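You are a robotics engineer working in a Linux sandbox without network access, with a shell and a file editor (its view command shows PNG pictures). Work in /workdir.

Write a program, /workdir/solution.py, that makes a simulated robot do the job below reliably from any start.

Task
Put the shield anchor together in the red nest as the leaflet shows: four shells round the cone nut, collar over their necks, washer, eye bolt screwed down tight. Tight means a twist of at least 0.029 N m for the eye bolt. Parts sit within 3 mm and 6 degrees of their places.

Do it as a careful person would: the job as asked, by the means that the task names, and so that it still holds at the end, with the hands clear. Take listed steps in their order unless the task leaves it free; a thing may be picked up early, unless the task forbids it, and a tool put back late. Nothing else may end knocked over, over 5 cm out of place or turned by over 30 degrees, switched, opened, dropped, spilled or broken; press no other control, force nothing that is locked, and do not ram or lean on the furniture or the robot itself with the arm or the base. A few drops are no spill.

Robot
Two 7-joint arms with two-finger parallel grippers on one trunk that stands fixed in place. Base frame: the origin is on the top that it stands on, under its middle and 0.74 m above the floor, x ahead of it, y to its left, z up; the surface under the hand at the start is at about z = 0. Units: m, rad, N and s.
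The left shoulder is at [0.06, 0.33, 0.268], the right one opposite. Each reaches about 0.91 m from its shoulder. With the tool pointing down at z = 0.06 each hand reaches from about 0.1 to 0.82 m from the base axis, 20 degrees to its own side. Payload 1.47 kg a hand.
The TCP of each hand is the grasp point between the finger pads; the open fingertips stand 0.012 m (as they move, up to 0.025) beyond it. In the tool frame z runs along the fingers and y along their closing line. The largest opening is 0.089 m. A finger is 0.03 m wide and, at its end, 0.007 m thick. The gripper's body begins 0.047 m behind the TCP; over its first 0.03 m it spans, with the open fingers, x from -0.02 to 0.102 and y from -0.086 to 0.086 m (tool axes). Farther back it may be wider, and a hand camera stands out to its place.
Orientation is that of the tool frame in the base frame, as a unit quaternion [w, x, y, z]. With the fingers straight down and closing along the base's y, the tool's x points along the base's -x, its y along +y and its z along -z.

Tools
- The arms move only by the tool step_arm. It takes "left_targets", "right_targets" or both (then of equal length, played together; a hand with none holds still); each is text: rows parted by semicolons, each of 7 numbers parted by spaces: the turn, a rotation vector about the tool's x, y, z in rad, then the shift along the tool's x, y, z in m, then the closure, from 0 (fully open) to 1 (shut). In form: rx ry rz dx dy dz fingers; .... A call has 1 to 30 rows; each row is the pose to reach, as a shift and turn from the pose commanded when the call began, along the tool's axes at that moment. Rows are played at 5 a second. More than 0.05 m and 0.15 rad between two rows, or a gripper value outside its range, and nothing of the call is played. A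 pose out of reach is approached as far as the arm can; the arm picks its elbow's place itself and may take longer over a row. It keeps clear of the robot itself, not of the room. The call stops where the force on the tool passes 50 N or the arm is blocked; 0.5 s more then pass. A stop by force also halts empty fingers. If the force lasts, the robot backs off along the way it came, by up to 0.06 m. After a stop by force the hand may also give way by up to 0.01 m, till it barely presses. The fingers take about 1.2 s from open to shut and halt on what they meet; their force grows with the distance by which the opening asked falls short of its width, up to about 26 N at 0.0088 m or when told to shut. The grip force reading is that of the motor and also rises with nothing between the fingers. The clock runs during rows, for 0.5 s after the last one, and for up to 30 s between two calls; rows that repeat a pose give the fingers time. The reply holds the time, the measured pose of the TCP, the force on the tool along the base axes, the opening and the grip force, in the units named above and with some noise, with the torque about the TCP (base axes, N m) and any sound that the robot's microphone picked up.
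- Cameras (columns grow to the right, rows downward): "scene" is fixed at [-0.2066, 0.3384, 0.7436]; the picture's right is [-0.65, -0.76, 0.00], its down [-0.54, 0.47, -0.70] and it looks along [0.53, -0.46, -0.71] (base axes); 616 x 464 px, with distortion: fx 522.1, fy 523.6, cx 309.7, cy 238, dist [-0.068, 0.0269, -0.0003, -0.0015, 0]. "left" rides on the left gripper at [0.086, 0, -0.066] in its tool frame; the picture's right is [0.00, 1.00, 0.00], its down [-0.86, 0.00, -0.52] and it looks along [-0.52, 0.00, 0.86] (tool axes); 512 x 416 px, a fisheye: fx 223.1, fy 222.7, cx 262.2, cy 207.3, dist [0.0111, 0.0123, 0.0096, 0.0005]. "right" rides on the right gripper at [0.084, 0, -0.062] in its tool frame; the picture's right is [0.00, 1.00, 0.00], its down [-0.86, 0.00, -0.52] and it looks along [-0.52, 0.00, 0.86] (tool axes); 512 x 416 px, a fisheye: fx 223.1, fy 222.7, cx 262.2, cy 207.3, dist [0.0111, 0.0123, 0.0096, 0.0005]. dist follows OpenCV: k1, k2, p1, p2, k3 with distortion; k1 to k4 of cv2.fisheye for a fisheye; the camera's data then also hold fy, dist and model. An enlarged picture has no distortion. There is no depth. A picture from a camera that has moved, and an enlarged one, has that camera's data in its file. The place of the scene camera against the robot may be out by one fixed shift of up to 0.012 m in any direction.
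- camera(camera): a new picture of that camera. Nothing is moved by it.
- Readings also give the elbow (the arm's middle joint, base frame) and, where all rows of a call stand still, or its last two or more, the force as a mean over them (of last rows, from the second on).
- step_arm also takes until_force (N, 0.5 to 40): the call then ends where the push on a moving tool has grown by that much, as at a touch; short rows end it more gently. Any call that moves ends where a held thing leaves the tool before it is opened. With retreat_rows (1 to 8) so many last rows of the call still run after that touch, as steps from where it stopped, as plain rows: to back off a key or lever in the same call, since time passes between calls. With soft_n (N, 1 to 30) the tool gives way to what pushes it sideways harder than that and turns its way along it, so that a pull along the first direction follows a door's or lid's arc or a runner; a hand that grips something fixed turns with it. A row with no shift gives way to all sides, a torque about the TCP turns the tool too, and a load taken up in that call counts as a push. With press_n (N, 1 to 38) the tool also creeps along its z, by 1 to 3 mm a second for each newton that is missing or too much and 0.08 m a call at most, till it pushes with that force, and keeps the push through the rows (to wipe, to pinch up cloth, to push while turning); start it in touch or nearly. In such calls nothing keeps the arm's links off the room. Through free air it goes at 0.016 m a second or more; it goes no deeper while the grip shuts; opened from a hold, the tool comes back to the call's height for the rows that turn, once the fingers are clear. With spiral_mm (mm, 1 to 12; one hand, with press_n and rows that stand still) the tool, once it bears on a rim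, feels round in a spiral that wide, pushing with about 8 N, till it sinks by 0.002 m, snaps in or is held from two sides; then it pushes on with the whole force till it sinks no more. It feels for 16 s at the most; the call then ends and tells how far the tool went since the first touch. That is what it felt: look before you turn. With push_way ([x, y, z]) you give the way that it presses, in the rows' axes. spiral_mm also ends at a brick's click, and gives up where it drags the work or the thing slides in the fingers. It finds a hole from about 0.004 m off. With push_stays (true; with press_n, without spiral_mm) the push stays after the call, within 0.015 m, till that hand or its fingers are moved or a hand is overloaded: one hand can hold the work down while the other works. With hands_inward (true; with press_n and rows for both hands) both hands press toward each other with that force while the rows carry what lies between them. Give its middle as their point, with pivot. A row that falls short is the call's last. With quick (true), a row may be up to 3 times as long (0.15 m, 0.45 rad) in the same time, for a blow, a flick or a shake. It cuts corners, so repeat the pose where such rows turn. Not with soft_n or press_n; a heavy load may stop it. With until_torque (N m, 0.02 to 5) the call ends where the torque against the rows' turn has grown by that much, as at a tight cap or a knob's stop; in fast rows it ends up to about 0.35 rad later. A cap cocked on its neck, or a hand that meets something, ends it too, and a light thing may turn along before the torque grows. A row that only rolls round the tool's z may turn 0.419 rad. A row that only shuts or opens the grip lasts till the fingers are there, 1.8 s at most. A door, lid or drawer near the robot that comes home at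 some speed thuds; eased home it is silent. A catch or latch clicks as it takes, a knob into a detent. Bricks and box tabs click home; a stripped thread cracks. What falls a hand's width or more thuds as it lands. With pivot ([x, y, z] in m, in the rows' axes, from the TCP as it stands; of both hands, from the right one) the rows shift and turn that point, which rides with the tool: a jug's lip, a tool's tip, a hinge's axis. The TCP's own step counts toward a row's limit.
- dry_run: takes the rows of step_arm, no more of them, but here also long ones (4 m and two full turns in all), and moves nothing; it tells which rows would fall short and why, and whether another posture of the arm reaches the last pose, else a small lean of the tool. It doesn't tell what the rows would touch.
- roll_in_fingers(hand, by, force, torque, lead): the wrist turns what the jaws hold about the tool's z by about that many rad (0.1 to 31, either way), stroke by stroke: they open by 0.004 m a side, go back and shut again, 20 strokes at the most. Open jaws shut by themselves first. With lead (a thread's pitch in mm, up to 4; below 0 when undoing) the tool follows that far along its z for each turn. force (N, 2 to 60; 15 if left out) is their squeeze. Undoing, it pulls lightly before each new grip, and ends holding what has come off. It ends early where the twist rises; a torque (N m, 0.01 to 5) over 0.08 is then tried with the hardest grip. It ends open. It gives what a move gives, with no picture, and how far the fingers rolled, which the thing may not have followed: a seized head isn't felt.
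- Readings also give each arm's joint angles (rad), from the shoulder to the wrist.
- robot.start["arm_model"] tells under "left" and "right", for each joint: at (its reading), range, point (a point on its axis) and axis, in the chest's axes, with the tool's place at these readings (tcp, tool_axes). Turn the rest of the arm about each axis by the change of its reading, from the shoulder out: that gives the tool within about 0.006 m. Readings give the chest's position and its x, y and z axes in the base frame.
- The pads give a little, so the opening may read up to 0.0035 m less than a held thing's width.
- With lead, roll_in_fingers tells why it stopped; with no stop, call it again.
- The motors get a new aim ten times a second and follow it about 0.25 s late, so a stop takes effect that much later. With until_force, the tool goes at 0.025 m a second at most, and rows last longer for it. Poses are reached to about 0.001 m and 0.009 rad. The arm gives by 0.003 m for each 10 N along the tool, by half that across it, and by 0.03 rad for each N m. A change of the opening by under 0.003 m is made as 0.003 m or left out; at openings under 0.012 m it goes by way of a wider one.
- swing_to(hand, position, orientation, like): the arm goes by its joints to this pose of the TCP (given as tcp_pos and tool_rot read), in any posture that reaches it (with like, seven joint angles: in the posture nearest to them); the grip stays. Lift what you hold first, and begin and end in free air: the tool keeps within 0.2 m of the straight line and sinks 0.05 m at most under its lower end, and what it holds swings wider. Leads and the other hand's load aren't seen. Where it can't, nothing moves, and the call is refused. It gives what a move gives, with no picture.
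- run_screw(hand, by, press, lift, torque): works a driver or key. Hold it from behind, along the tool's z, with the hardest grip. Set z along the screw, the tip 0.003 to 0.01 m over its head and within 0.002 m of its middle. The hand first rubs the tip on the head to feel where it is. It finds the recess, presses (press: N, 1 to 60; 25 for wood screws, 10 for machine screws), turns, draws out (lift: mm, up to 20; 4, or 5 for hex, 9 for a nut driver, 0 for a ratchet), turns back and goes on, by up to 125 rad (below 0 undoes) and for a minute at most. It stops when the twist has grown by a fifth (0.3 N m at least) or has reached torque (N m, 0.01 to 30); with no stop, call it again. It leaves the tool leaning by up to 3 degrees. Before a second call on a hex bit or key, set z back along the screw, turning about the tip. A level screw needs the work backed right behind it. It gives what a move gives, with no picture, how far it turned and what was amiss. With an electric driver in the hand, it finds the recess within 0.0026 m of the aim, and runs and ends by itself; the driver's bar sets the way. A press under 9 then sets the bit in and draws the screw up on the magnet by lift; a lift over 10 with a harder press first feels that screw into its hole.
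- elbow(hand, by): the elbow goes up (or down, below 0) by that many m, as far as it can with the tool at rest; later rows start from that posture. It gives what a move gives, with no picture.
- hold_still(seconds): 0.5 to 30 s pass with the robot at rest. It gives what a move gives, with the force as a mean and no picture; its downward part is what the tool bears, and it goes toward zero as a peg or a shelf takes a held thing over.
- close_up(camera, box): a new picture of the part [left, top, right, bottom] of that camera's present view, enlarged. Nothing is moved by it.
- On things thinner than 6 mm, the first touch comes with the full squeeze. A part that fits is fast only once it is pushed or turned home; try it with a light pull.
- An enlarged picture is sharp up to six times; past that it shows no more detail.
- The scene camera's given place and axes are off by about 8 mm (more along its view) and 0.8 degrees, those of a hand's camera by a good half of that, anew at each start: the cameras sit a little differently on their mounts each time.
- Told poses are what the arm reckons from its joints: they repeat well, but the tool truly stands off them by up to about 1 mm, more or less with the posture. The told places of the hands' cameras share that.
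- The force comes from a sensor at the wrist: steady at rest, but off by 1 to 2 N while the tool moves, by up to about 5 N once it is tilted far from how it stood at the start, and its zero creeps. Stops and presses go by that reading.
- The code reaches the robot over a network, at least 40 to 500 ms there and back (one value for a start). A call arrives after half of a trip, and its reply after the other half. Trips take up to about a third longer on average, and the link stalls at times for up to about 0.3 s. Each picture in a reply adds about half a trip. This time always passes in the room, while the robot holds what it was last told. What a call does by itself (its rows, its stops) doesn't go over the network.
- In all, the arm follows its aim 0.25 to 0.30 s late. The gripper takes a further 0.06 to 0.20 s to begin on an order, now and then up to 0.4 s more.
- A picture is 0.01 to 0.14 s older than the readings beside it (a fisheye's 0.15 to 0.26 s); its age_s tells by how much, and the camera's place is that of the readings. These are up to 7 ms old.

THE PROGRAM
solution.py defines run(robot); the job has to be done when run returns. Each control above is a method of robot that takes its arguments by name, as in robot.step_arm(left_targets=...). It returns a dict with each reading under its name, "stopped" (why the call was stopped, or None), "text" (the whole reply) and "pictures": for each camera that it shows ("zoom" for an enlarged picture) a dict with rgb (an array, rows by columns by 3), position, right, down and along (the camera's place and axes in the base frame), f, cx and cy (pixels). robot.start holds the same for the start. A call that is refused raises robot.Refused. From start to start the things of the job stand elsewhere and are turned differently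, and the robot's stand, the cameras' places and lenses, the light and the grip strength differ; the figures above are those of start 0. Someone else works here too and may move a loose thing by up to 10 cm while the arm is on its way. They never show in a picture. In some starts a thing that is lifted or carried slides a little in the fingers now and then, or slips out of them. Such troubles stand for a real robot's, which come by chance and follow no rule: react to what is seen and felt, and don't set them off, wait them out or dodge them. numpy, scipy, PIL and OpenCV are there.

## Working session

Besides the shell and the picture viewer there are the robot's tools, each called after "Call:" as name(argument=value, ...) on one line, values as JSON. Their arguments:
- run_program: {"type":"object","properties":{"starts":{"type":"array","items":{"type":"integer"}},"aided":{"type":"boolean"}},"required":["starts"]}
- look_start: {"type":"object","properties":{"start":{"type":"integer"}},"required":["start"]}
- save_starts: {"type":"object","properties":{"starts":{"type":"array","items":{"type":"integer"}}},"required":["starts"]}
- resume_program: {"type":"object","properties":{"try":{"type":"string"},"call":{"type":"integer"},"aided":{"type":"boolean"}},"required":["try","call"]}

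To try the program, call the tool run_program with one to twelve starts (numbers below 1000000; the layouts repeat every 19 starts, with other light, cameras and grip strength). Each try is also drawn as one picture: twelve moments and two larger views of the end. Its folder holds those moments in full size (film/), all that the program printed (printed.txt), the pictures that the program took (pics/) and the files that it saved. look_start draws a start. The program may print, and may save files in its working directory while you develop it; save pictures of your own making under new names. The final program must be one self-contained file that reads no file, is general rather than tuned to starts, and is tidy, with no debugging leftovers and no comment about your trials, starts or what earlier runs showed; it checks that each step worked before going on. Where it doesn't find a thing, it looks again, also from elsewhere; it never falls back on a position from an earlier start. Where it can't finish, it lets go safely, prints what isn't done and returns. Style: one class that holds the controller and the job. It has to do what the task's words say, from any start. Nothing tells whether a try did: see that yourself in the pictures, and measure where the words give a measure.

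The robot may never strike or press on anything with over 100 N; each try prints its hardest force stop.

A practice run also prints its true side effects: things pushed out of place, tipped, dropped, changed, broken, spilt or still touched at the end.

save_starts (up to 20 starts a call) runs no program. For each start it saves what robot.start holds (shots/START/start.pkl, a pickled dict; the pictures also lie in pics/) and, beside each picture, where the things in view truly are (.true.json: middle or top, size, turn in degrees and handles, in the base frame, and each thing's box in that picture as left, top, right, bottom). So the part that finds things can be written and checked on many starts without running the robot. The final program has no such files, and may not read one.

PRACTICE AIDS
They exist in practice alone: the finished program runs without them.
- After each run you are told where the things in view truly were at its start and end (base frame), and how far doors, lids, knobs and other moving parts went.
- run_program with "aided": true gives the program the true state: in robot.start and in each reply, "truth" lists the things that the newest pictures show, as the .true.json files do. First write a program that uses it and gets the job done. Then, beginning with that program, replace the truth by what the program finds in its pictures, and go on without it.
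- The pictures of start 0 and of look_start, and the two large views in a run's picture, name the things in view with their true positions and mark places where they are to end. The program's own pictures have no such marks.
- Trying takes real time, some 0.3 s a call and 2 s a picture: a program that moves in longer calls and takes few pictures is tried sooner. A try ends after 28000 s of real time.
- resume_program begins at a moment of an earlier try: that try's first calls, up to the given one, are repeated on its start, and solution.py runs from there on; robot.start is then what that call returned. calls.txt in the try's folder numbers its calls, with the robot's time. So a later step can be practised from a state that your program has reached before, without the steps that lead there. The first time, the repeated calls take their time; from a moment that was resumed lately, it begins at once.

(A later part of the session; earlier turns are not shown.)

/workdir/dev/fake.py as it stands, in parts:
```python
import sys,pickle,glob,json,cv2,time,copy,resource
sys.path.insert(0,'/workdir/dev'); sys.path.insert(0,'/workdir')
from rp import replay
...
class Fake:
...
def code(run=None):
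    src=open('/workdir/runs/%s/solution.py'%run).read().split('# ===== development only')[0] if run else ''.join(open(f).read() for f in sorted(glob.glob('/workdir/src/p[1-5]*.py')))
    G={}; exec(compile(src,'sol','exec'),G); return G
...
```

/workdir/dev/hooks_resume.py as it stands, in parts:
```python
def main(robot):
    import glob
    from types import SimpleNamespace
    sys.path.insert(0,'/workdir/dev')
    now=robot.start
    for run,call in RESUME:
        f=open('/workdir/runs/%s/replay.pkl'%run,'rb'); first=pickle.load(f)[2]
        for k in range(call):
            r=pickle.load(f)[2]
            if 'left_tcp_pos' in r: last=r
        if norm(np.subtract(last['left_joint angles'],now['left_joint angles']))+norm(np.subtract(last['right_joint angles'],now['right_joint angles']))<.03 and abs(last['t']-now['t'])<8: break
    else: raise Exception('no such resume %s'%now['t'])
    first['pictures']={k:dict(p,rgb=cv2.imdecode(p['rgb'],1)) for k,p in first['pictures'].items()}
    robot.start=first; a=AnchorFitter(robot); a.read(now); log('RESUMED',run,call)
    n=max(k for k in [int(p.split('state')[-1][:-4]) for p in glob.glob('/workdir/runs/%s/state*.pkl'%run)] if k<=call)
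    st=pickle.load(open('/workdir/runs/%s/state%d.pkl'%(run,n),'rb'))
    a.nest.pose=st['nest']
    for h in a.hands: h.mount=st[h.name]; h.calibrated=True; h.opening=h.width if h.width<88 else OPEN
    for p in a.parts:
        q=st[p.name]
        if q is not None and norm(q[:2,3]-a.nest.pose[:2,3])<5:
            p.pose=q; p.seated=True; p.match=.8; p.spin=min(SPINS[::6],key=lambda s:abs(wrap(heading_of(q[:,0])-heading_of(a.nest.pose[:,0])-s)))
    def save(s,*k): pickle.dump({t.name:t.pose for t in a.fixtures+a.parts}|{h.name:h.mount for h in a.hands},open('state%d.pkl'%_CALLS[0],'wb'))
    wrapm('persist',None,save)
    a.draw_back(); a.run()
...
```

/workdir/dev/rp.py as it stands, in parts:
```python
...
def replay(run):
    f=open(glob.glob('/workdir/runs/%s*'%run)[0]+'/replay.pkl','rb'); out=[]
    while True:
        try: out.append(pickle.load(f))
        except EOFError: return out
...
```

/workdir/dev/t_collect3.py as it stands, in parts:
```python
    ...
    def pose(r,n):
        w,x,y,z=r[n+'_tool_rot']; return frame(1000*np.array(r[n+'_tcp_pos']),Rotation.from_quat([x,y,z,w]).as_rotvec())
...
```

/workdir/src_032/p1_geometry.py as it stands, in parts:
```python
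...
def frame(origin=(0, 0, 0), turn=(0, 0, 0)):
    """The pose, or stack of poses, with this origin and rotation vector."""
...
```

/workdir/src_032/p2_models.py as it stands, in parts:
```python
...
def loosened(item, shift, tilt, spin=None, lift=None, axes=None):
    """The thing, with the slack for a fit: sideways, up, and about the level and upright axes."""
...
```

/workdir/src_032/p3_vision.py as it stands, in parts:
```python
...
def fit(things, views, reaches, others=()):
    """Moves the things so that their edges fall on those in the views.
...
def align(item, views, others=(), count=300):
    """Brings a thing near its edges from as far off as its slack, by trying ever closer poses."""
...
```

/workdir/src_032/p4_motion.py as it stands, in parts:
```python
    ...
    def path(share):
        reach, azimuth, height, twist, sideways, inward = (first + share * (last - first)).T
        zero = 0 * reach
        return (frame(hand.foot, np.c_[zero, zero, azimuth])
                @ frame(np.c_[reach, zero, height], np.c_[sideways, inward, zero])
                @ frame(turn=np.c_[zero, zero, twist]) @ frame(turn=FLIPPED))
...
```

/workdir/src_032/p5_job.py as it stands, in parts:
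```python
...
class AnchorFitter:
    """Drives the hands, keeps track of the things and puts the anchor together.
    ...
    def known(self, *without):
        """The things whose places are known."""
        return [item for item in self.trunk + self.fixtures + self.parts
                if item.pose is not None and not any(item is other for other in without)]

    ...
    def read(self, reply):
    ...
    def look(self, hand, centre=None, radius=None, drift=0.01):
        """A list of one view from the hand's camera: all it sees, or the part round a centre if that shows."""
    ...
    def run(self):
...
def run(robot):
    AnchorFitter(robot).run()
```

View /workdir/v/a132.png

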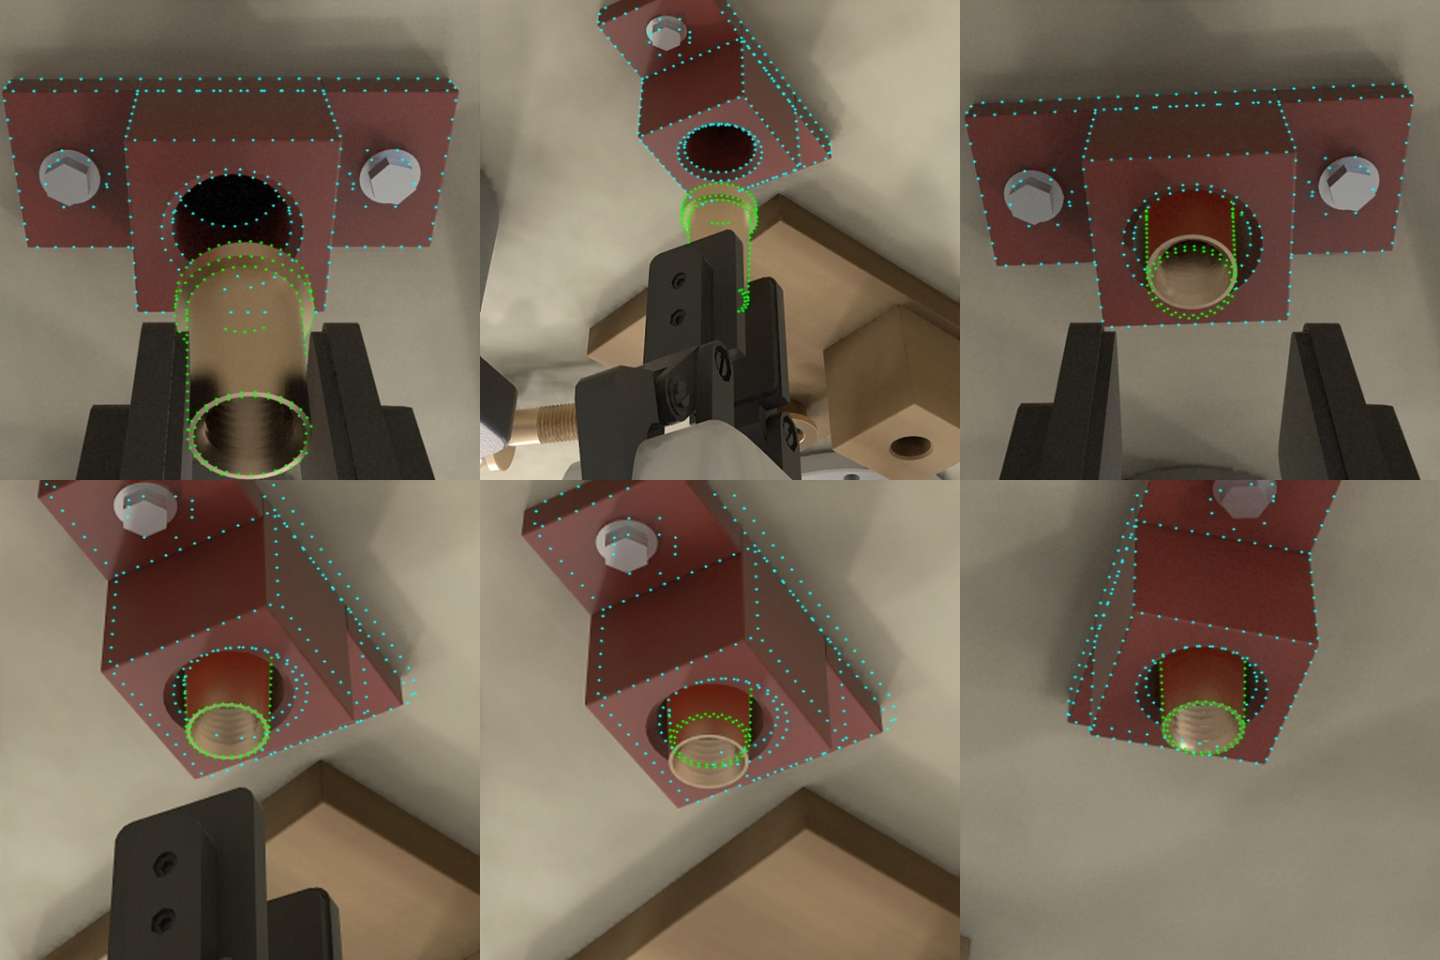

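View /workdir/v/a126.png

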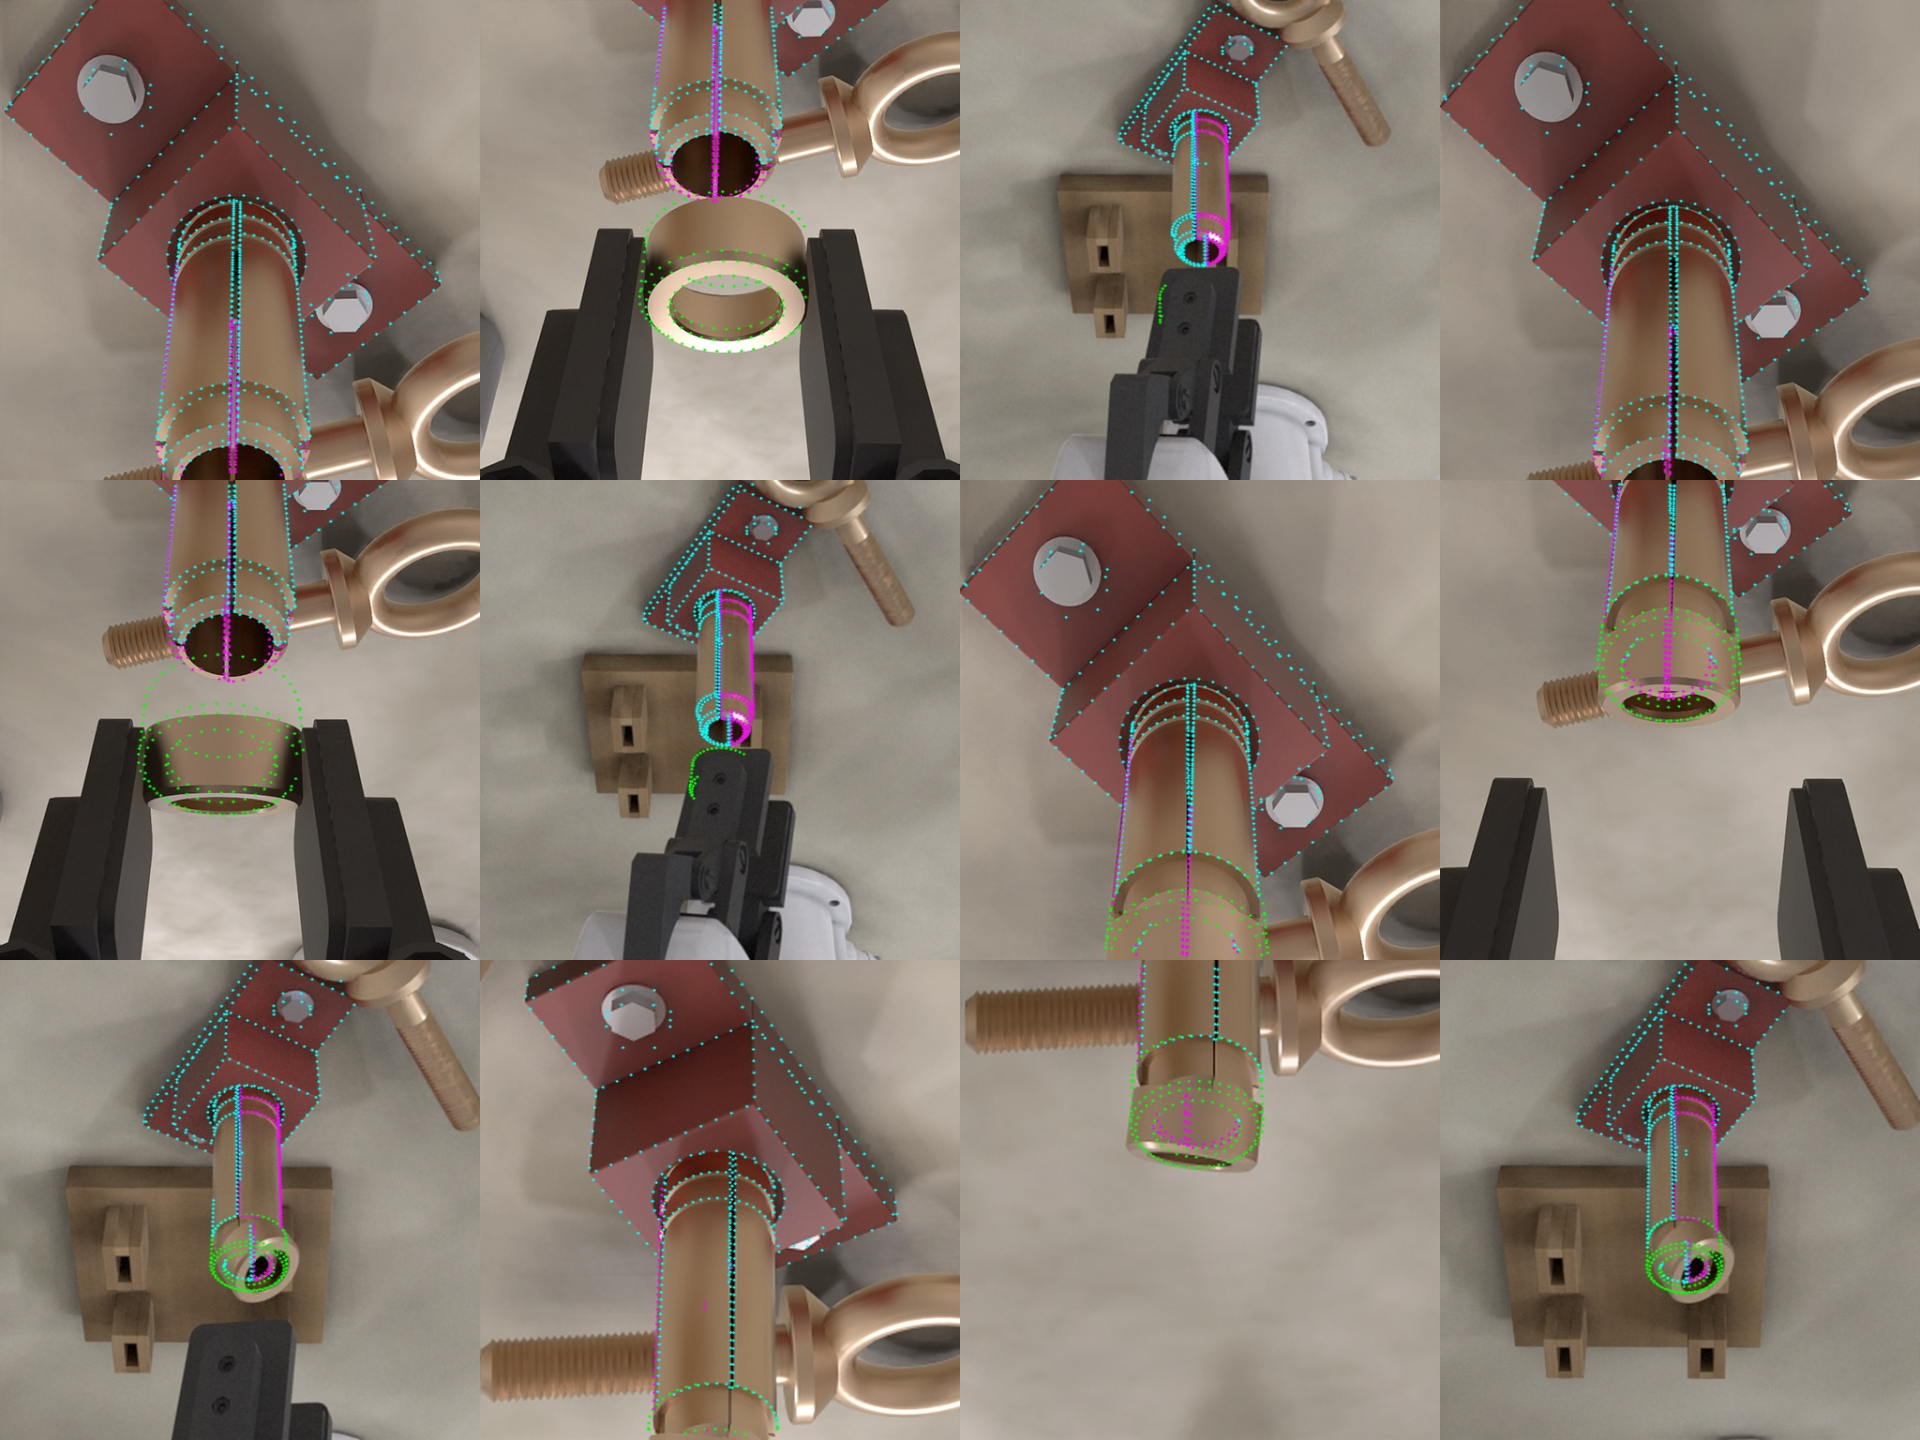

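```bash
cd /workdir && sed -n 95,434p src/p3_vision.py
```

```text
    stiffness = np.concatenate([thing.slack for thing in things] + [[view.drift] * 3 for view in views]) ** -2.0
    total = np.zeros(len(stiffness))
    pivots = [thing.axes.copy() for thing in things]
    starts = [thing.pose.copy() for thing in things]
    views = [Record(**{**vars(view), 'camera': view.camera.copy()}) for view in views]
    for thing in things:
        thing.match = 0
    for reach in reaches:
        rows = []
        for j, view in enumerate(views):
            for i, thing in enumerate(things):
                edges = visible_edges(thing, view, [*things[:i], *things[i + 1:], *others, *view.hands])
                if not len(edges):
                    continue
                points, pixels, normals = edge_pixels(view, edges, thing.pose)
                moves = project(view.lens, view.camera, points + 0.01 * np.eye(3)[:, None]) - pixels
                pull = np.sum(moves * normals, -1).T / 0.01
                scale = np.median(norm(pull, axis=1))
                span = np.clip(round(reach * scale), 2, 40)
                offset, weight = nearest_edge(view.image, pixels, normals, span)
                axes, centre = pivots[i][:3, :3], carry(pivots[i], total[6 * i:6 * i + 3])
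                slopes = np.zeros((len(points), len(total)))
                slopes[:, 6 * i:6 * i + 6] = np.c_[pull @ axes, np.cross(points - centre, pull) @ axes]
                slopes[:, count + 3 * j:count + 3 * j + 3] = -pull
                one = np.ones(len(points))
                rows.append((slopes, offset, weight, one * max(0.7, span / 5), one * max(1.0, 0.3 * scale), one * i))
        if not rows:
            break
        slopes, offset, weight, width, tolerance, owner = (np.concatenate(column) for column in zip(*rows))
        step = np.zeros(len(total))
        for _ in range(10):
            trust = weight / (1 + ((offset - slopes @ step) / width) ** 2) / (2 * width) ** 2
            step = np.linalg.solve(slopes.T @ (slopes * trust[:, None]) + np.diag(stiffness),
                                   slopes.T @ (trust * offset) - stiffness * total)
        total += step
        for j, view in enumerate(views):
            view.camera[:3, 3] += step[count + 3 * j:count + 3 * j + 3]
        found = (abs(offset - slopes @ step) < tolerance) & (weight > 0.15)
        for i, thing in enumerate(things):
            change = frame(total[6 * i:6 * i + 3], total[6 * i + 3:6 * i + 6])
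            thing.pose = pivots[i] @ change @ inverse(pivots[i]) @ starts[i]
            thing.match = found[owner == i].sum() / max(np.sum(owner == i), 1)
    return views


def edge_field(view, blur):
    """Per pixel, how clear an edge is near, with its direction as twice the angle."""
    blur = 1.5 ** max(0, round(np.log(blur) / np.log(1.5)))
    if blur not in view.fields:
        x, y = (cv2.Sobel(view.image, -1, *order, scale=1 / 8) for order in ((1, 0), (0, 1)))
        field = np.dstack([np.sum(x * x - y * y, 2), np.sum(2 * x * y, 2)])
        field /= norm(field, axis=2, keepdims=True) + 0.03 ** 2
        field[view.blind] = 0
        field = cv2.GaussianBlur(field, (0, 0), blur) * np.hypot(1, blur / 1.5)
        view.fields[blur] = (field / np.maximum(norm(field, axis=2, keepdims=True), 1)).astype(np.float16)
    return view.fields[blur]


def look_up(view, image, pixels):
    """The image's values at the pixels, and zero outside the picture."""
    shown = inside(view, pixels, 1)
    column, row = np.moveaxis(np.where(shown[..., None], pixels + 0.5, 0).astype(int), -1, 0)
    values = image[row, column]
    values[~shown] = 0
    return values


def edge_score(poses, views, edges, blur):
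    """For each pose, how well the edges given per view lie on edges there, to within the blur in mm."""
    if len(poses) > 400:
        return np.concatenate([edge_score(half, views, edges, blur) for half in np.array_split(poses, 2)])
    score = np.zeros(len(poses))
    for view, some in zip(views, edges):
        if len(some):
            points, pixels, normals = edge_pixels(view, some[::len(some) // 120 + 1], poses)
            scale = view.lens['f'] / norm(points[0].mean(0) - view.camera[:3, 3])
            field = look_up(view, edge_field(view, blur * scale), pixels)
            x, y = np.moveaxis(normals, -1, 0)
            score += np.mean(field[..., 0] * (x * x - y * y) + field[..., 1] * 2 * x * y, 1)
    return score


def lengthwise(edges):
    return abs(edges[:, 5]) > 0.7


def telling(sort, edges):
    """The edges to go by. A shell's long sides say little of where it ends, so its cross edges get an equal say."""
    groups = edges[lengthwise(edges)], edges[~lengthwise(edges)]
    if sort is SHELL and all(map(len, groups)):
        return np.vstack([group[np.arange(40) * len(group) // 40] for group in groups])
    return edges


def align(item, views, others=(), count=300):
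    """Brings a thing near its edges from as far off as its slack, by trying ever closer poses."""
    random = np.random.default_rng(0)
    edges = [telling(item.kind, visible_edges(item, view, [*others, *view.hands])) for view in views]
    blur = max(item.slack[:3].max(), item.slack[3:5].max() * item.kind.size / 2) * (300 / count) ** (1 / 4)
    twists = np.zeros((1, 6))
    for share in (1, 0.5, 0.25, 0.12):
        twists = np.vstack([twists, random.choice(twists, count) + random.normal(0, share * item.slack, (count, 6))])
        poses = item.axes @ frame(twists[:, :3], twists[:, 3:]) @ inverse(item.axes) @ item.pose
        score = edge_score(poses, views, edges, 0.3 * share * blur)
        order = np.argsort(0.004 * np.sum((twists / item.slack) ** 2, 1) - score / len(views))
        twists = twists[order[:count // 25]]
    item.pose = poses[order[0]]


def prove(item, views, reaches, others, beside=()):
    """Fits a thing and those beside it, and lowers a match that rests on the grain of the pictures, since true
    edges also run the model's way, or on a shell's long sides alone."""
    views = fit([item, *beside], views, reaches, others)
    edges = [visible_edges(item, view, [*beside, *others, *view.hands]) for view in views]

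    def clarity(edges):
        scores = [edge_score(item.pose[None], [view], [some], 0.15)[0] * len(some) for view, some in zip(views, edges)]
        return sum(scores) / max(sum(map(len, edges)), 1)

    item.match = min(item.match, 0.1 + clarity(edges))
    if item.kind is SHELL:
        item.match = min(item.match, 0.28 + clarity([some[~lengthwise(some)] for some in edges]))


def try_twins(item, turns, views, others):
    """Turns a thing about its middle, if it fits better so."""
    for pose in [turned(item.pose, item.kind, turn) for turn in turns]:
        twin = loosened(thing('', item.kind, pose), 1.5, 0.1)
        align(twin, views, others)
        prove(twin, views, (2, 1.5, 1, 0.8), others)
        if twin.match > item.match + 0.03:
            adopt(item, twin)


def track(item, beside, views, others):
    """Fits a thing and those beside it; if it does not match, looks for it three times as far round."""
    start, slack, outcomes = item.pose, item.slack, []
    item.match = 0
    for widening in (1, 3) if views else ():
        item.pose, item.slack = start, widening * slack
        align(item, views, [*beside, *others], 300 * widening)
        prove(item, views, (2, 1.2, 0.8, 0.5), others, beside)
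        outcomes.append((item.match, item.pose))
        item.match, item.pose = max(outcomes, key=lambda outcome: outcome[0])
        if item.match > 0.55:
            break


def cover(mask, view, item):
    """Fills in where the view shows the thing."""
    pixels = edge_pixels(view, item.shape.edges, item.pose)[1]
    cv2.fillConvexPoly(mask, cv2.convexHull(np.round(pixels).astype(np.int32)), 1)


def colour_map(view, colour, others):
    """Per pixel of a wide view: 1 for that colour, -1 for the bare table, 0 for the rest and the others."""
    pixels = project(view.lens, view.camera, grid(np.arange(50, 400, 10), np.arange(-420, 420, 10), [0]))
    samples = look_up(view, view.image, pixels)
    table = np.median(samples[samples[:, 0] > 0.85 * np.percentile(samples[:, 0], 90)], 0)
    bright, red, yellow = np.moveaxis(view.image - table, -1, 0)
    own = red > 0.6 if colour == 'red' else (red > 0.11) & (red < 0.7)
    bare = (abs(red) < 0.07) & (yellow > -0.15) & (bright > -0.7)
    covered = np.zeros(own.shape, np.uint8)
    covered[round(0.78 * len(covered)):] = 1                      # the gripper's own body
    for item in others:
        cover(covered, view, item)
    return (own * 1.0 - bare) * (cv2.dilate(covered, np.ones((3, 3))) == 0)


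def evidence(views, maps, points):
    """From -1 to 1: whether the views agree that something of the maps' colour is at the points."""
    if len(points) > 20000:
        return np.concatenate([evidence(views, maps, half) for half in np.array_split(points, 2)])
    votes = np.array([look_up(view, image, project(view.lens, view.camera, points))
                      for view, image in zip(views, maps)])
    return np.clip((votes.sum(0) + np.minimum(votes, 0).sum(0)) / np.maximum(abs(votes).sum(0), 2), -1, 1)


def brass_patches(views, others):
    """Places on the table, each as an array of cells and a height, at which some small unknown brass thing is."""
    maps = [colour_map(view, 'brass', others) for view in views]
    cells = np.stack(np.meshgrid(np.arange(-150, 650, 3.0), np.arange(-500, 520, 3.0), indexing='ij'), -1)
    taken = np.zeros(cells.shape[:2], bool)
    for height in (4, 10, 17):
        points = np.dstack([cells, np.full(taken.shape, height)])
        taken |= (evidence(views, maps, points) > 0.55) & (distance_to(others, points, 4) > 3)
    count, labels = cv2.connectedComponents(cv2.dilate(taken.astype(np.uint8), np.ones((5, 5))))
    for label in range(1, count):
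        if 6 < taken[labels == label].sum() < 900:
            patch = cells[labels == label]
            yield patch, 140 if evidence(views, maps, np.insert(patch, 2, 70, 1)).max() > 0.55 else 20


def refine(item, views, others):
    """Fits a thing that is roughly known, first as it lies and then with leave to tilt."""
    step = item.kind.step
    align(loosened(item, step, 0.002, step / item.kind.size, 0.2), views, others)
    fit([loosened(item, step, 0.002, 0.2, 0.2)], views, (step, step / 2, step / 3), others)
    if hasattr(item.kind, 'seat') and item.match > 0.25:
        tilted = Record(**vars(item))
        align(loosened(tilted, 2, 4 / item.kind.size), views, others)
        fit([loosened(tilted, 2, 0.2)], views, (2, 1.5, 1), others)
        tilted.pose = raised(tilted.pose, -surface([tilted])[:, 2].min())
        fit([loosened(tilted, 2, 0.05, 0.1, 0.1)], views, (1.5, 1), others)
        if tilted.match > item.match + 0.04:
            adopt(item, tilted)
        if item.kind is SHELL:
            prove(loosened(item, 0.5, 0.01), views, (1.5, 1), others)
        try_twins(item, item.kind.twins, views, others)
    return item


def guesses(sort, cells, views, others):
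    """Ways in which such a thing may lie over the cells, and how well each agrees with the colours seen."""
    if sort.colour is None:
        poses = np.concatenate([frame(np.c_[cells, 0 * cells[:, 0]], (0, 0, heading))
                                for heading in np.arange(*sort.headings, sort.step / sort.size)])
        return poses, np.zeros(len(poses))
    maps = [colour_map(view, sort.colour, others) for view in views]
    poses = [np.zeros((0, 4, 4))]
    for rest in sort.rests:
        core = carry(rest, sort.body)
        core = core[np.argmin(norm(core[:, :2], axis=1) + 0.5 * core[:, 2])]
        points = np.c_[cells, np.full(len(cells), core[2])]
        points = points[evidence(views, maps, points) > 0.2]
        round_part = sort.round and abs(rest[2, 2]) > 0.9
        headings = [0] if round_part else np.arange(*sort.headings, 1.5 * sort.step / sort.size)
        poses += [frame(points, (0, 0, heading)) @ frame(-core) @ rest for heading in headings]
    poses = np.concatenate(poses)
    for samples, keep in ((4, 10000), (12, 1500)):
        poses = poses[np.argsort(-evidence(views, maps, carry(poses, sort.body[:samples])).mean(1))[:keep]]
    body, halo = carry(poses, sort.body), carry(poses, sort.halo)
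    score = np.where(distance_to(others, body, 0) < -1, -1, evidence(views, maps, body)).mean(1)
    score -= 0.5 * ((evidence(views, maps, halo) > 0.5) & (halo[..., 2] > 0)).mean(1)
    keep = np.argsort(-score)[:300]
    return poses[keep], score[keep]


def search(sort, cells, wide, close, others):
    """How such a thing best lies over the cells: guessed in the wide views, proved in the close ones."""
    poses, score = guesses(sort, cells, wide, others)
    found = []
    if len(poses):
        score += 2 * edge_score(poses, close, [sort.shape.edges] * len(close), sort.step / 2) / len(close)
    while len(found) < 4 and score.max(initial=0) > 0.1 and not any(item.match > 0.8 for item in found):
        best = poses[score.argmax()]
        found.append(refine(thing('', sort, best), close, others))
        found[-1].merit = found[-1].match + 0.3 * score.max()
        probe = sort.body[:, 2:] * (0, 0, 1) if sort.round else sort.body
        score[norm(carry(poses, probe) - carry(best, probe), axis=-1).mean(1) < 3 * sort.step] = 0
    return max(found, key=lambda item: item.merit, default=Record(match=0, merit=0))


def without_edges_of(things, view):
    """The view, blind to the edges of these things and to what is drawn on the leaflet."""
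    blind = np.zeros(view.image.shape[:2], np.uint8)
    for item in things:
        if item.kind is LEAFLET:
            cover(blind, view, item)
        edges = visible_edges(item, view, [other for other in things if other is not item])
        if len(edges):
            points, pixels, normals = edge_pixels(view, edges, item.pose)
            scale = view.lens['f'] / norm(points.mean(0) - view.camera[:3, 3])
            along = 5 * scale * normals[:, ::-1] * (1, -1)
            strokes = np.round(np.stack([pixels - along, pixels + along], 1)).astype(np.int32)
            cv2.polylines(blind, strokes, False, 1, round(2 * scale + 1))
    return Record(**{**vars(view), 'fields': {}, 'blind': blind > 0})


def search_aloft(sort, fixture, views, others):
    """How such a part best lies on or against the fixture: random poses, let down onto what is
    there, are bred for the edges that nothing else explains."""
    random, span = np.random.default_rng(0), fixture.kind.size + sort.size / 2
    views = [fit([loosened(Record(**vars(fixture)), 0.01, 1e-4)], [view], (4, 2.5, 1.5))[0] for view in views]
    views = [without_edges_of(others, view) for view in views]
    corner, steps, levels = middle(fixture)[:2] - 180, np.arange(0, 360, 3), np.arange(1, 125, 2)
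    filled = [distance_to(others, grid([corner[0] + x], corner[1] + steps, levels), 0) < 0 for x in steps]
    heights = (np.reshape(filled, (len(steps), len(steps), -1)) * (levels + 1)).max(-1)
    skin = random.choice(sort.shape.surface, 60)

    def let_down(poses):
        points = carry(poses, skin)
        cell = np.clip(np.round((points[..., :2] - corner) / 3).astype(int), 0, len(steps) - 1)
        poses[:, 2, 3] += (heights[cell[..., 0], cell[..., 1]] - points[..., 2]).max(1)
        return poses

    count = 24000
    places = middle(fixture) + random.uniform(-span, span, (count, 3))
    tilts = random.normal(0, 0.5, (count, 3)) * (random.random((count, 1)) < 0.7)
    headings = random.uniform(-PI, PI, (count, 1)) * (0, 0, 1)
    poses = frame(places, headings) @ frame(turn=tilts) @ random.choice(sort.rests, count)
    edges = [random.choice(sort.shape.edges, 40)] * len(views)
    for blur, keep in ((3, 300), (2, 150), (1.3, 60), (0.9, 30), (0.6, 30)):
        poses = np.concatenate([let_down(some) for some in np.array_split(poses, 10)])
        parents = poses[np.argsort(-edge_score(poses, views, edges, blur))[:keep]]
        pivots = frame(np.repeat(carry(parents, sort.middle[None])[:, 0], 20, 0))
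        change = frame(random.normal(0, blur, (len(pivots), 3)), random.normal(0, blur / sort.size, (len(pivots), 3)))
        poses = np.concatenate([parents, pivots @ change @ inverse(pivots) @ np.repeat(parents, 20, 0)])
    found = loosened(thing('', sort, parents[0]), 2, 3 / sort.size)
    track(found, [], views, others)
    try_twins(found, sort.twins, views, others)
    return found


def brass_only(view):
    """The view, blind to all edges but those of brass things."""
    redness = cv2.GaussianBlur(view.image[..., 1], (0, 0), 1.5)
    brass = np.uint8(redness > np.percentile(redness, 25) + 0.16)
    return Record(**{**vars(view), 'fields': {}, 'blind': cv2.dilate(brass, np.ones((5, 5))) == 0})


def search_in_hand(hand, views):
    """How a shell best lies between the pads: it may have slid or swung, and be any way round."""
    found = [thing('', SHELL, hand.pose @ turned(hand.hold, SHELL, turn)) for turn in [(0, 0, 0), *SHELL.twins]]
    for item in found:
        item.axes, item.slack = frame(middle(item), turn_of(hand.pose)), np.array([9, 0.7, 5, 0.2, 0.2, 0.005])
        align(item, views, count=4000)
        item.axes, item.slack = frame(middle(item), turn_of(hand.pose)), np.array([1.5, 0.7, 1.5, 0.1, 0.03, 0.005])
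        track(item, [], views, [])
    return max(found, key=lambda item: item.match)


def has_room(item, others):
    """Whether the thing can be where it seems to be: not sunk in the table or in another thing."""
    sunk = distance_to(others, carry(item.pose, item.kind.body), 0) < -1
    return sunk.mean() < 0.15 and surface([item])[:, 2].min() > -5


def seam_direction(sleeve, view):
    """Where the seam that faces the camera lies: a complex number at four times its heading."""
    headings = heading_of(view.camera[:3, 3] - sleeve.pose[:3, 3]) + np.arange(-0.87, 0.87, 0.01)
    strips = grid([12.8], (-1.5, 0, 1.5), np.arange(55, 95, 2))
    points = carry(sleeve.pose @ frame(turn=headings[:, None] * (0, 0, 1)), strips)
    colours = look_up(view, view.image, project(view.lens, view.camera, points))
    left, centre, right = np.split(colours, 3, axis=1)
    contrast = np.sqrt(np.maximum(np.sum((centre - left) * (centre - right), -1), 0)).mean(1)
    weights = np.maximum(contrast - 0.6 * contrast.max(), 0)
    return np.average(np.exp(4j * headings), weights=weights + 1e-9) * min(1, contrast.max() / 0.08)
```

```bash
cd /workdir && nproc && for k in "cone nut" shell collar washer "eye bolt"; do echo "$k held:"; cat runs/03[2]_*/log.txt runs/029_*/log.txt | grep "sight $k" | grep slid | sed 's/.*hd[-0-9]* m\([0-9.]*\)\/0 nest.*/\1/' | sort -n | head -12 | tr '\n' ' '; echo; done
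echo nest; cat runs/032_*/log.txt | grep " sight " | sed 's/.*nest.* m\([0-9.]*\)\/0.*/\1/' | sort -n | head -30 | tr '\n' ' '
cat > /tmp/t132.py <<'E'
import sys; sys.path.insert(0,'/workdir/dev')
from fake import *
G=code(); globals().update({k:v for k,v in G.items() if not k.startswith('__')})
R=replay('032_start132'); f=Fake(R[:16]); a=AnchorFitter(f)
try: a.run()
except Done: pass
print([h.calibrated for h in a.hands]); f.R=R
for last,hand,start in ((249,1,(163.5,-5.5,0)),(257,1,(166.3,-5.5,.7)),(266,0,(166.6,-5.5,.9))):
    a.read(R[last-2][2] if 'left_tcp_pos' in R[last-2][2] else R[last-3][2]); h=a.hands[hand]
    for variant in ('old','wide','align'):
        f.k=last-2; a.nest.pose=frame(start)
        views=a.look(h,np.r_[start[:2],35],50)+a.look(h.other,np.r_[start[:2],41],50,1.5)
        t=time.time()
        if variant=='align':
            for v in views[::-1]:
                seen=loosened(Record(**vars(a.nest)),2.5,0.001,0.005,1); align(seen,[v],a.known(a.nest))
                if v is views[0]: ref=seen.pose[:3,3]-a.nest.pose[:3,3]
                print('   shift',seen.pose[:3,3]-a.nest.pose[:3,3])
        for reaches,sl in ((((6,4.5,3,2,1.2) if variant=='wide' else (3,2,1.2)),1.5),((1.2,.8,.6),.5)):
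            v2=fit([loosened(a.nest,sl,.001,.01,.1)],views,reaches,a.known(a.nest)); d=[y.camera[:3,3]-x.camera[:3,3] for x,y in zip(views,v2)]; views=v2
            print(last,variant,len(views),a.nest.pose[:3,3],'%.2f'%a.nest.match,d[-1],'%.1fs'%(time.time()-t))
E
python /tmp/t132.py; sed -n 60,95p src/p3_vision.py
```

```text
2
cone nut held:
0.75 0.79 0.80 0.80 0.80 0.81 0.81 0.82 0.82 0.82 0.83 0.83 
shell held:
0.68 0.71 0.75 0.75 0.75 0.77 0.78 0.79 0.79 0.79 0.79 0.79 
collar held:
0.43 0.68 0.73 0.80 0.81 0.84 0.85 0.86 0.86 0.86 0.87 0.88 
washer held:
0.82 0.85 0.85 0.89 0.89 0.90 0.94 0.96 0.98 0.99   519 #304   sight washer [312.9  44.  134.8] tilt(0.9 0.1 +1) hd-14 m0.90/124 nest [313.3  45.8   0.4] tilt(0.4 -0.2 +1) hd0 m0.77/438 slid [-1.1 -0.8 -1.3 -0.2  0.6  1.6] [32]   531 #334   sight washer [314.8  43.9 133.6] tilt(3.3 -0.6 +1) hd-137 m0.73/119 nest [316.7  44.1  -0. ] tilt(0.1 -0.2 +1) hd-0 m0.79/456 slid [ 1.9 -1.5 -2.2 -2.7 -2.  -1.2] [35] 
eye bolt held:
0.72 0.74 0.74 0.74 0.77 0.77 0.80 0.82 0.83 0.83   623 #367   sight eye bolt [313.3  44.5 217.8] tilt(-0.6 0.0 +1) hd-165 m0.77/374 nest [312.5  46.2   0.1] tilt(0.4 -0.2 +1) hd0 m0.75/554 slid [ 1.4  0.   0.5 -0.1  0.3  0.2] [38]   638 #369   sight eye bolt [266.8  47.8 216.6] tilt(-3.3 -1.0 +1) hd16 m0.79/375 nest [263.9  46.9   0.2] tilt(0.1 -0.1 +1) hd0 m0.83/635 slid [ 1.5  1.4  0.3  0.2 -3.1  0.2] [38] 
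nest
0.51 0.53 0.53 0.59 0.61 0.64 0.68 0.69 0.69 0.70 0.72 0.72 0.72 0.72 0.72 0.72 0.73 0.73 0.73 0.73 0.73 0.73 0.73 0.74 0.74 0.74 0.74 0.74 0.74 0.74 [True, True]
249 old 2 [166.01  -5.6    0.05] 0.74 [ 3.61  1.83 -0.06] 0.1s
249 old 2 [166.04  -5.6    0.11] 0.76 [0.28 0.45 0.52] 0.2s
249 wide 2 [166.01  -5.6    0.05] 0.75 [ 3.6   1.82 -0.08] 0.2s
249 wide 2 [166.04  -5.59   0.11] 0.76 [0.28 0.47 0.52] 0.3s
   shift [-1.23 -2.21 -0.3 ]
   shift [2.86 0.08 0.84]
249 align 2 [166.01  -5.6    0.05] 0.74 [ 3.61  1.83 -0.06] 0.4s
249 align 2 [166.04  -5.6    0.11] 0.76 [0.28 0.45 0.52] 0.5s
257 old 2 [166.55  -5.53   0.74] 0.60 [-0.33 -0.46 -1.65] 0.1s
257 old 2 [166.57  -5.52   0.77] 0.62 [-0.31 -0.67 -0.64] 0.2s
257 wide 2 [166.53  -5.55   0.72] 0.77 [4.05 1.66 0.53] 0.1s
257 wide 2 [166.55  -5.54   0.75] 0.77 [0.64 1.07 1.13] 0.2s
   shift [-3.51 -0.94  0.15]
   shift [0.31 0.01 0.05]
257 align 2 [166.55  -5.53   0.74] 0.60 [-0.33 -0.46 -1.65] 0.4s
257 align 2 [166.57  -5.52   0.77] 0.62 [-0.31 -0.67 -0.64] 0.5s
266 old 2 [166.16  -7.39   0.92] 0.53 [ 1.29 -2.88  0.45] 0.0s
266 old 2 [166.19  -7.46   0.94] 0.54 [ 0.25 -0.98  0.84] 0.1s
266 wide 2 [162.38  -7.43   0.92] 0.75 [-2.43 -3.14  0.63] 0.1s
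266 wide 2 [162.34  -7.48   0.89] 0.75 [ 0.14 -0.88  0.71] 0.1s
   shift [-1.78  0.64 -0.15]
   shift [-4.02 -1.45  0.46]
266 align 2 [166.16  -7.39   0.92] 0.53 [ 1.29 -2.88  0.45] 0.3s
266 align 2 [166.19  -7.46   0.94] 0.54 [ 0.25 -0.98  0.84] 0.4s
def edge_pixels(view, edges, pose):
    """Place, pixel and normal in the picture of each edge point, for a pose or a stack of them."""
    eye = (inverse(pose) @ view.camera)[..., :3, 3]
    local = outline(edges, eye)
    points = carry(pose, local)
    pixels = project(view.lens, view.camera, points)
    along = unit(project(view.lens, view.camera, carry(pose, local + 0.1 * edges[:, 3:6])) - pixels)
    return points, pixels, along[..., ::-1] * (1, -1)


def nearest_edge(image, pixels, normals, reach):
    """Offset along each normal, in pixels, and weight of the likeliest edge within the reach."""
    offsets = np.arange(-reach - 1, reach + 1.01, 0.5)
    across = pixels[:, None] + normals[:, None] * offsets[:, None]
    along = normals[:, None, ::-1] * (1, -1)
    profile = np.mean([cv2.remap(image, (across + step * along).astype(np.float32), None, cv2.INTER_LINEAR,
                                 borderMode=cv2.BORDER_REPLICATE) for step in (-2, 0, 2)], 0)
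    slope = norm(profile[:, 2:] - profile[:, :-2], axis=2)
    before, middle, after, offsets = slope[:, :-2], slope[:, 1:-1], slope[:, 2:], offsets[2:-2]
    merit = ((middle >= before) & (middle >= after)) * np.sqrt(middle) * np.exp(-0.7 * (offsets / reach) ** 2)
    best = np.arange(len(pixels)), merit.argmax(1)
    bend = np.minimum(before[best] - 2 * middle[best] + after[best], -1e-6)
    offset = offsets[best[1]] + np.clip(0.25 * (before[best] - after[best]) / bend, -0.5, 0.5)
    return offset, np.clip((middle[best] - 0.015) / 0.06, 0, 1) * (merit[best] > 0)


def fit(things, views, reaches, others=()):
    """Moves the things so that their edges fall on those in the views.

    A thing gives way by about its slack, three lengths and three angles in the frame that
    it names as its axes, and each view by about its drift. The reaches say, round by round,
    how far in mm to look for an edge. Each thing is told its match: the share of its
    visible edges that were found. The views are given back as shifted.
    """
    count = 6 * len(things)
    stiffness = np.concatenate([thing.slack for thing in things] + [[view.drift] * 3 for view in views]) ** -2.0
```

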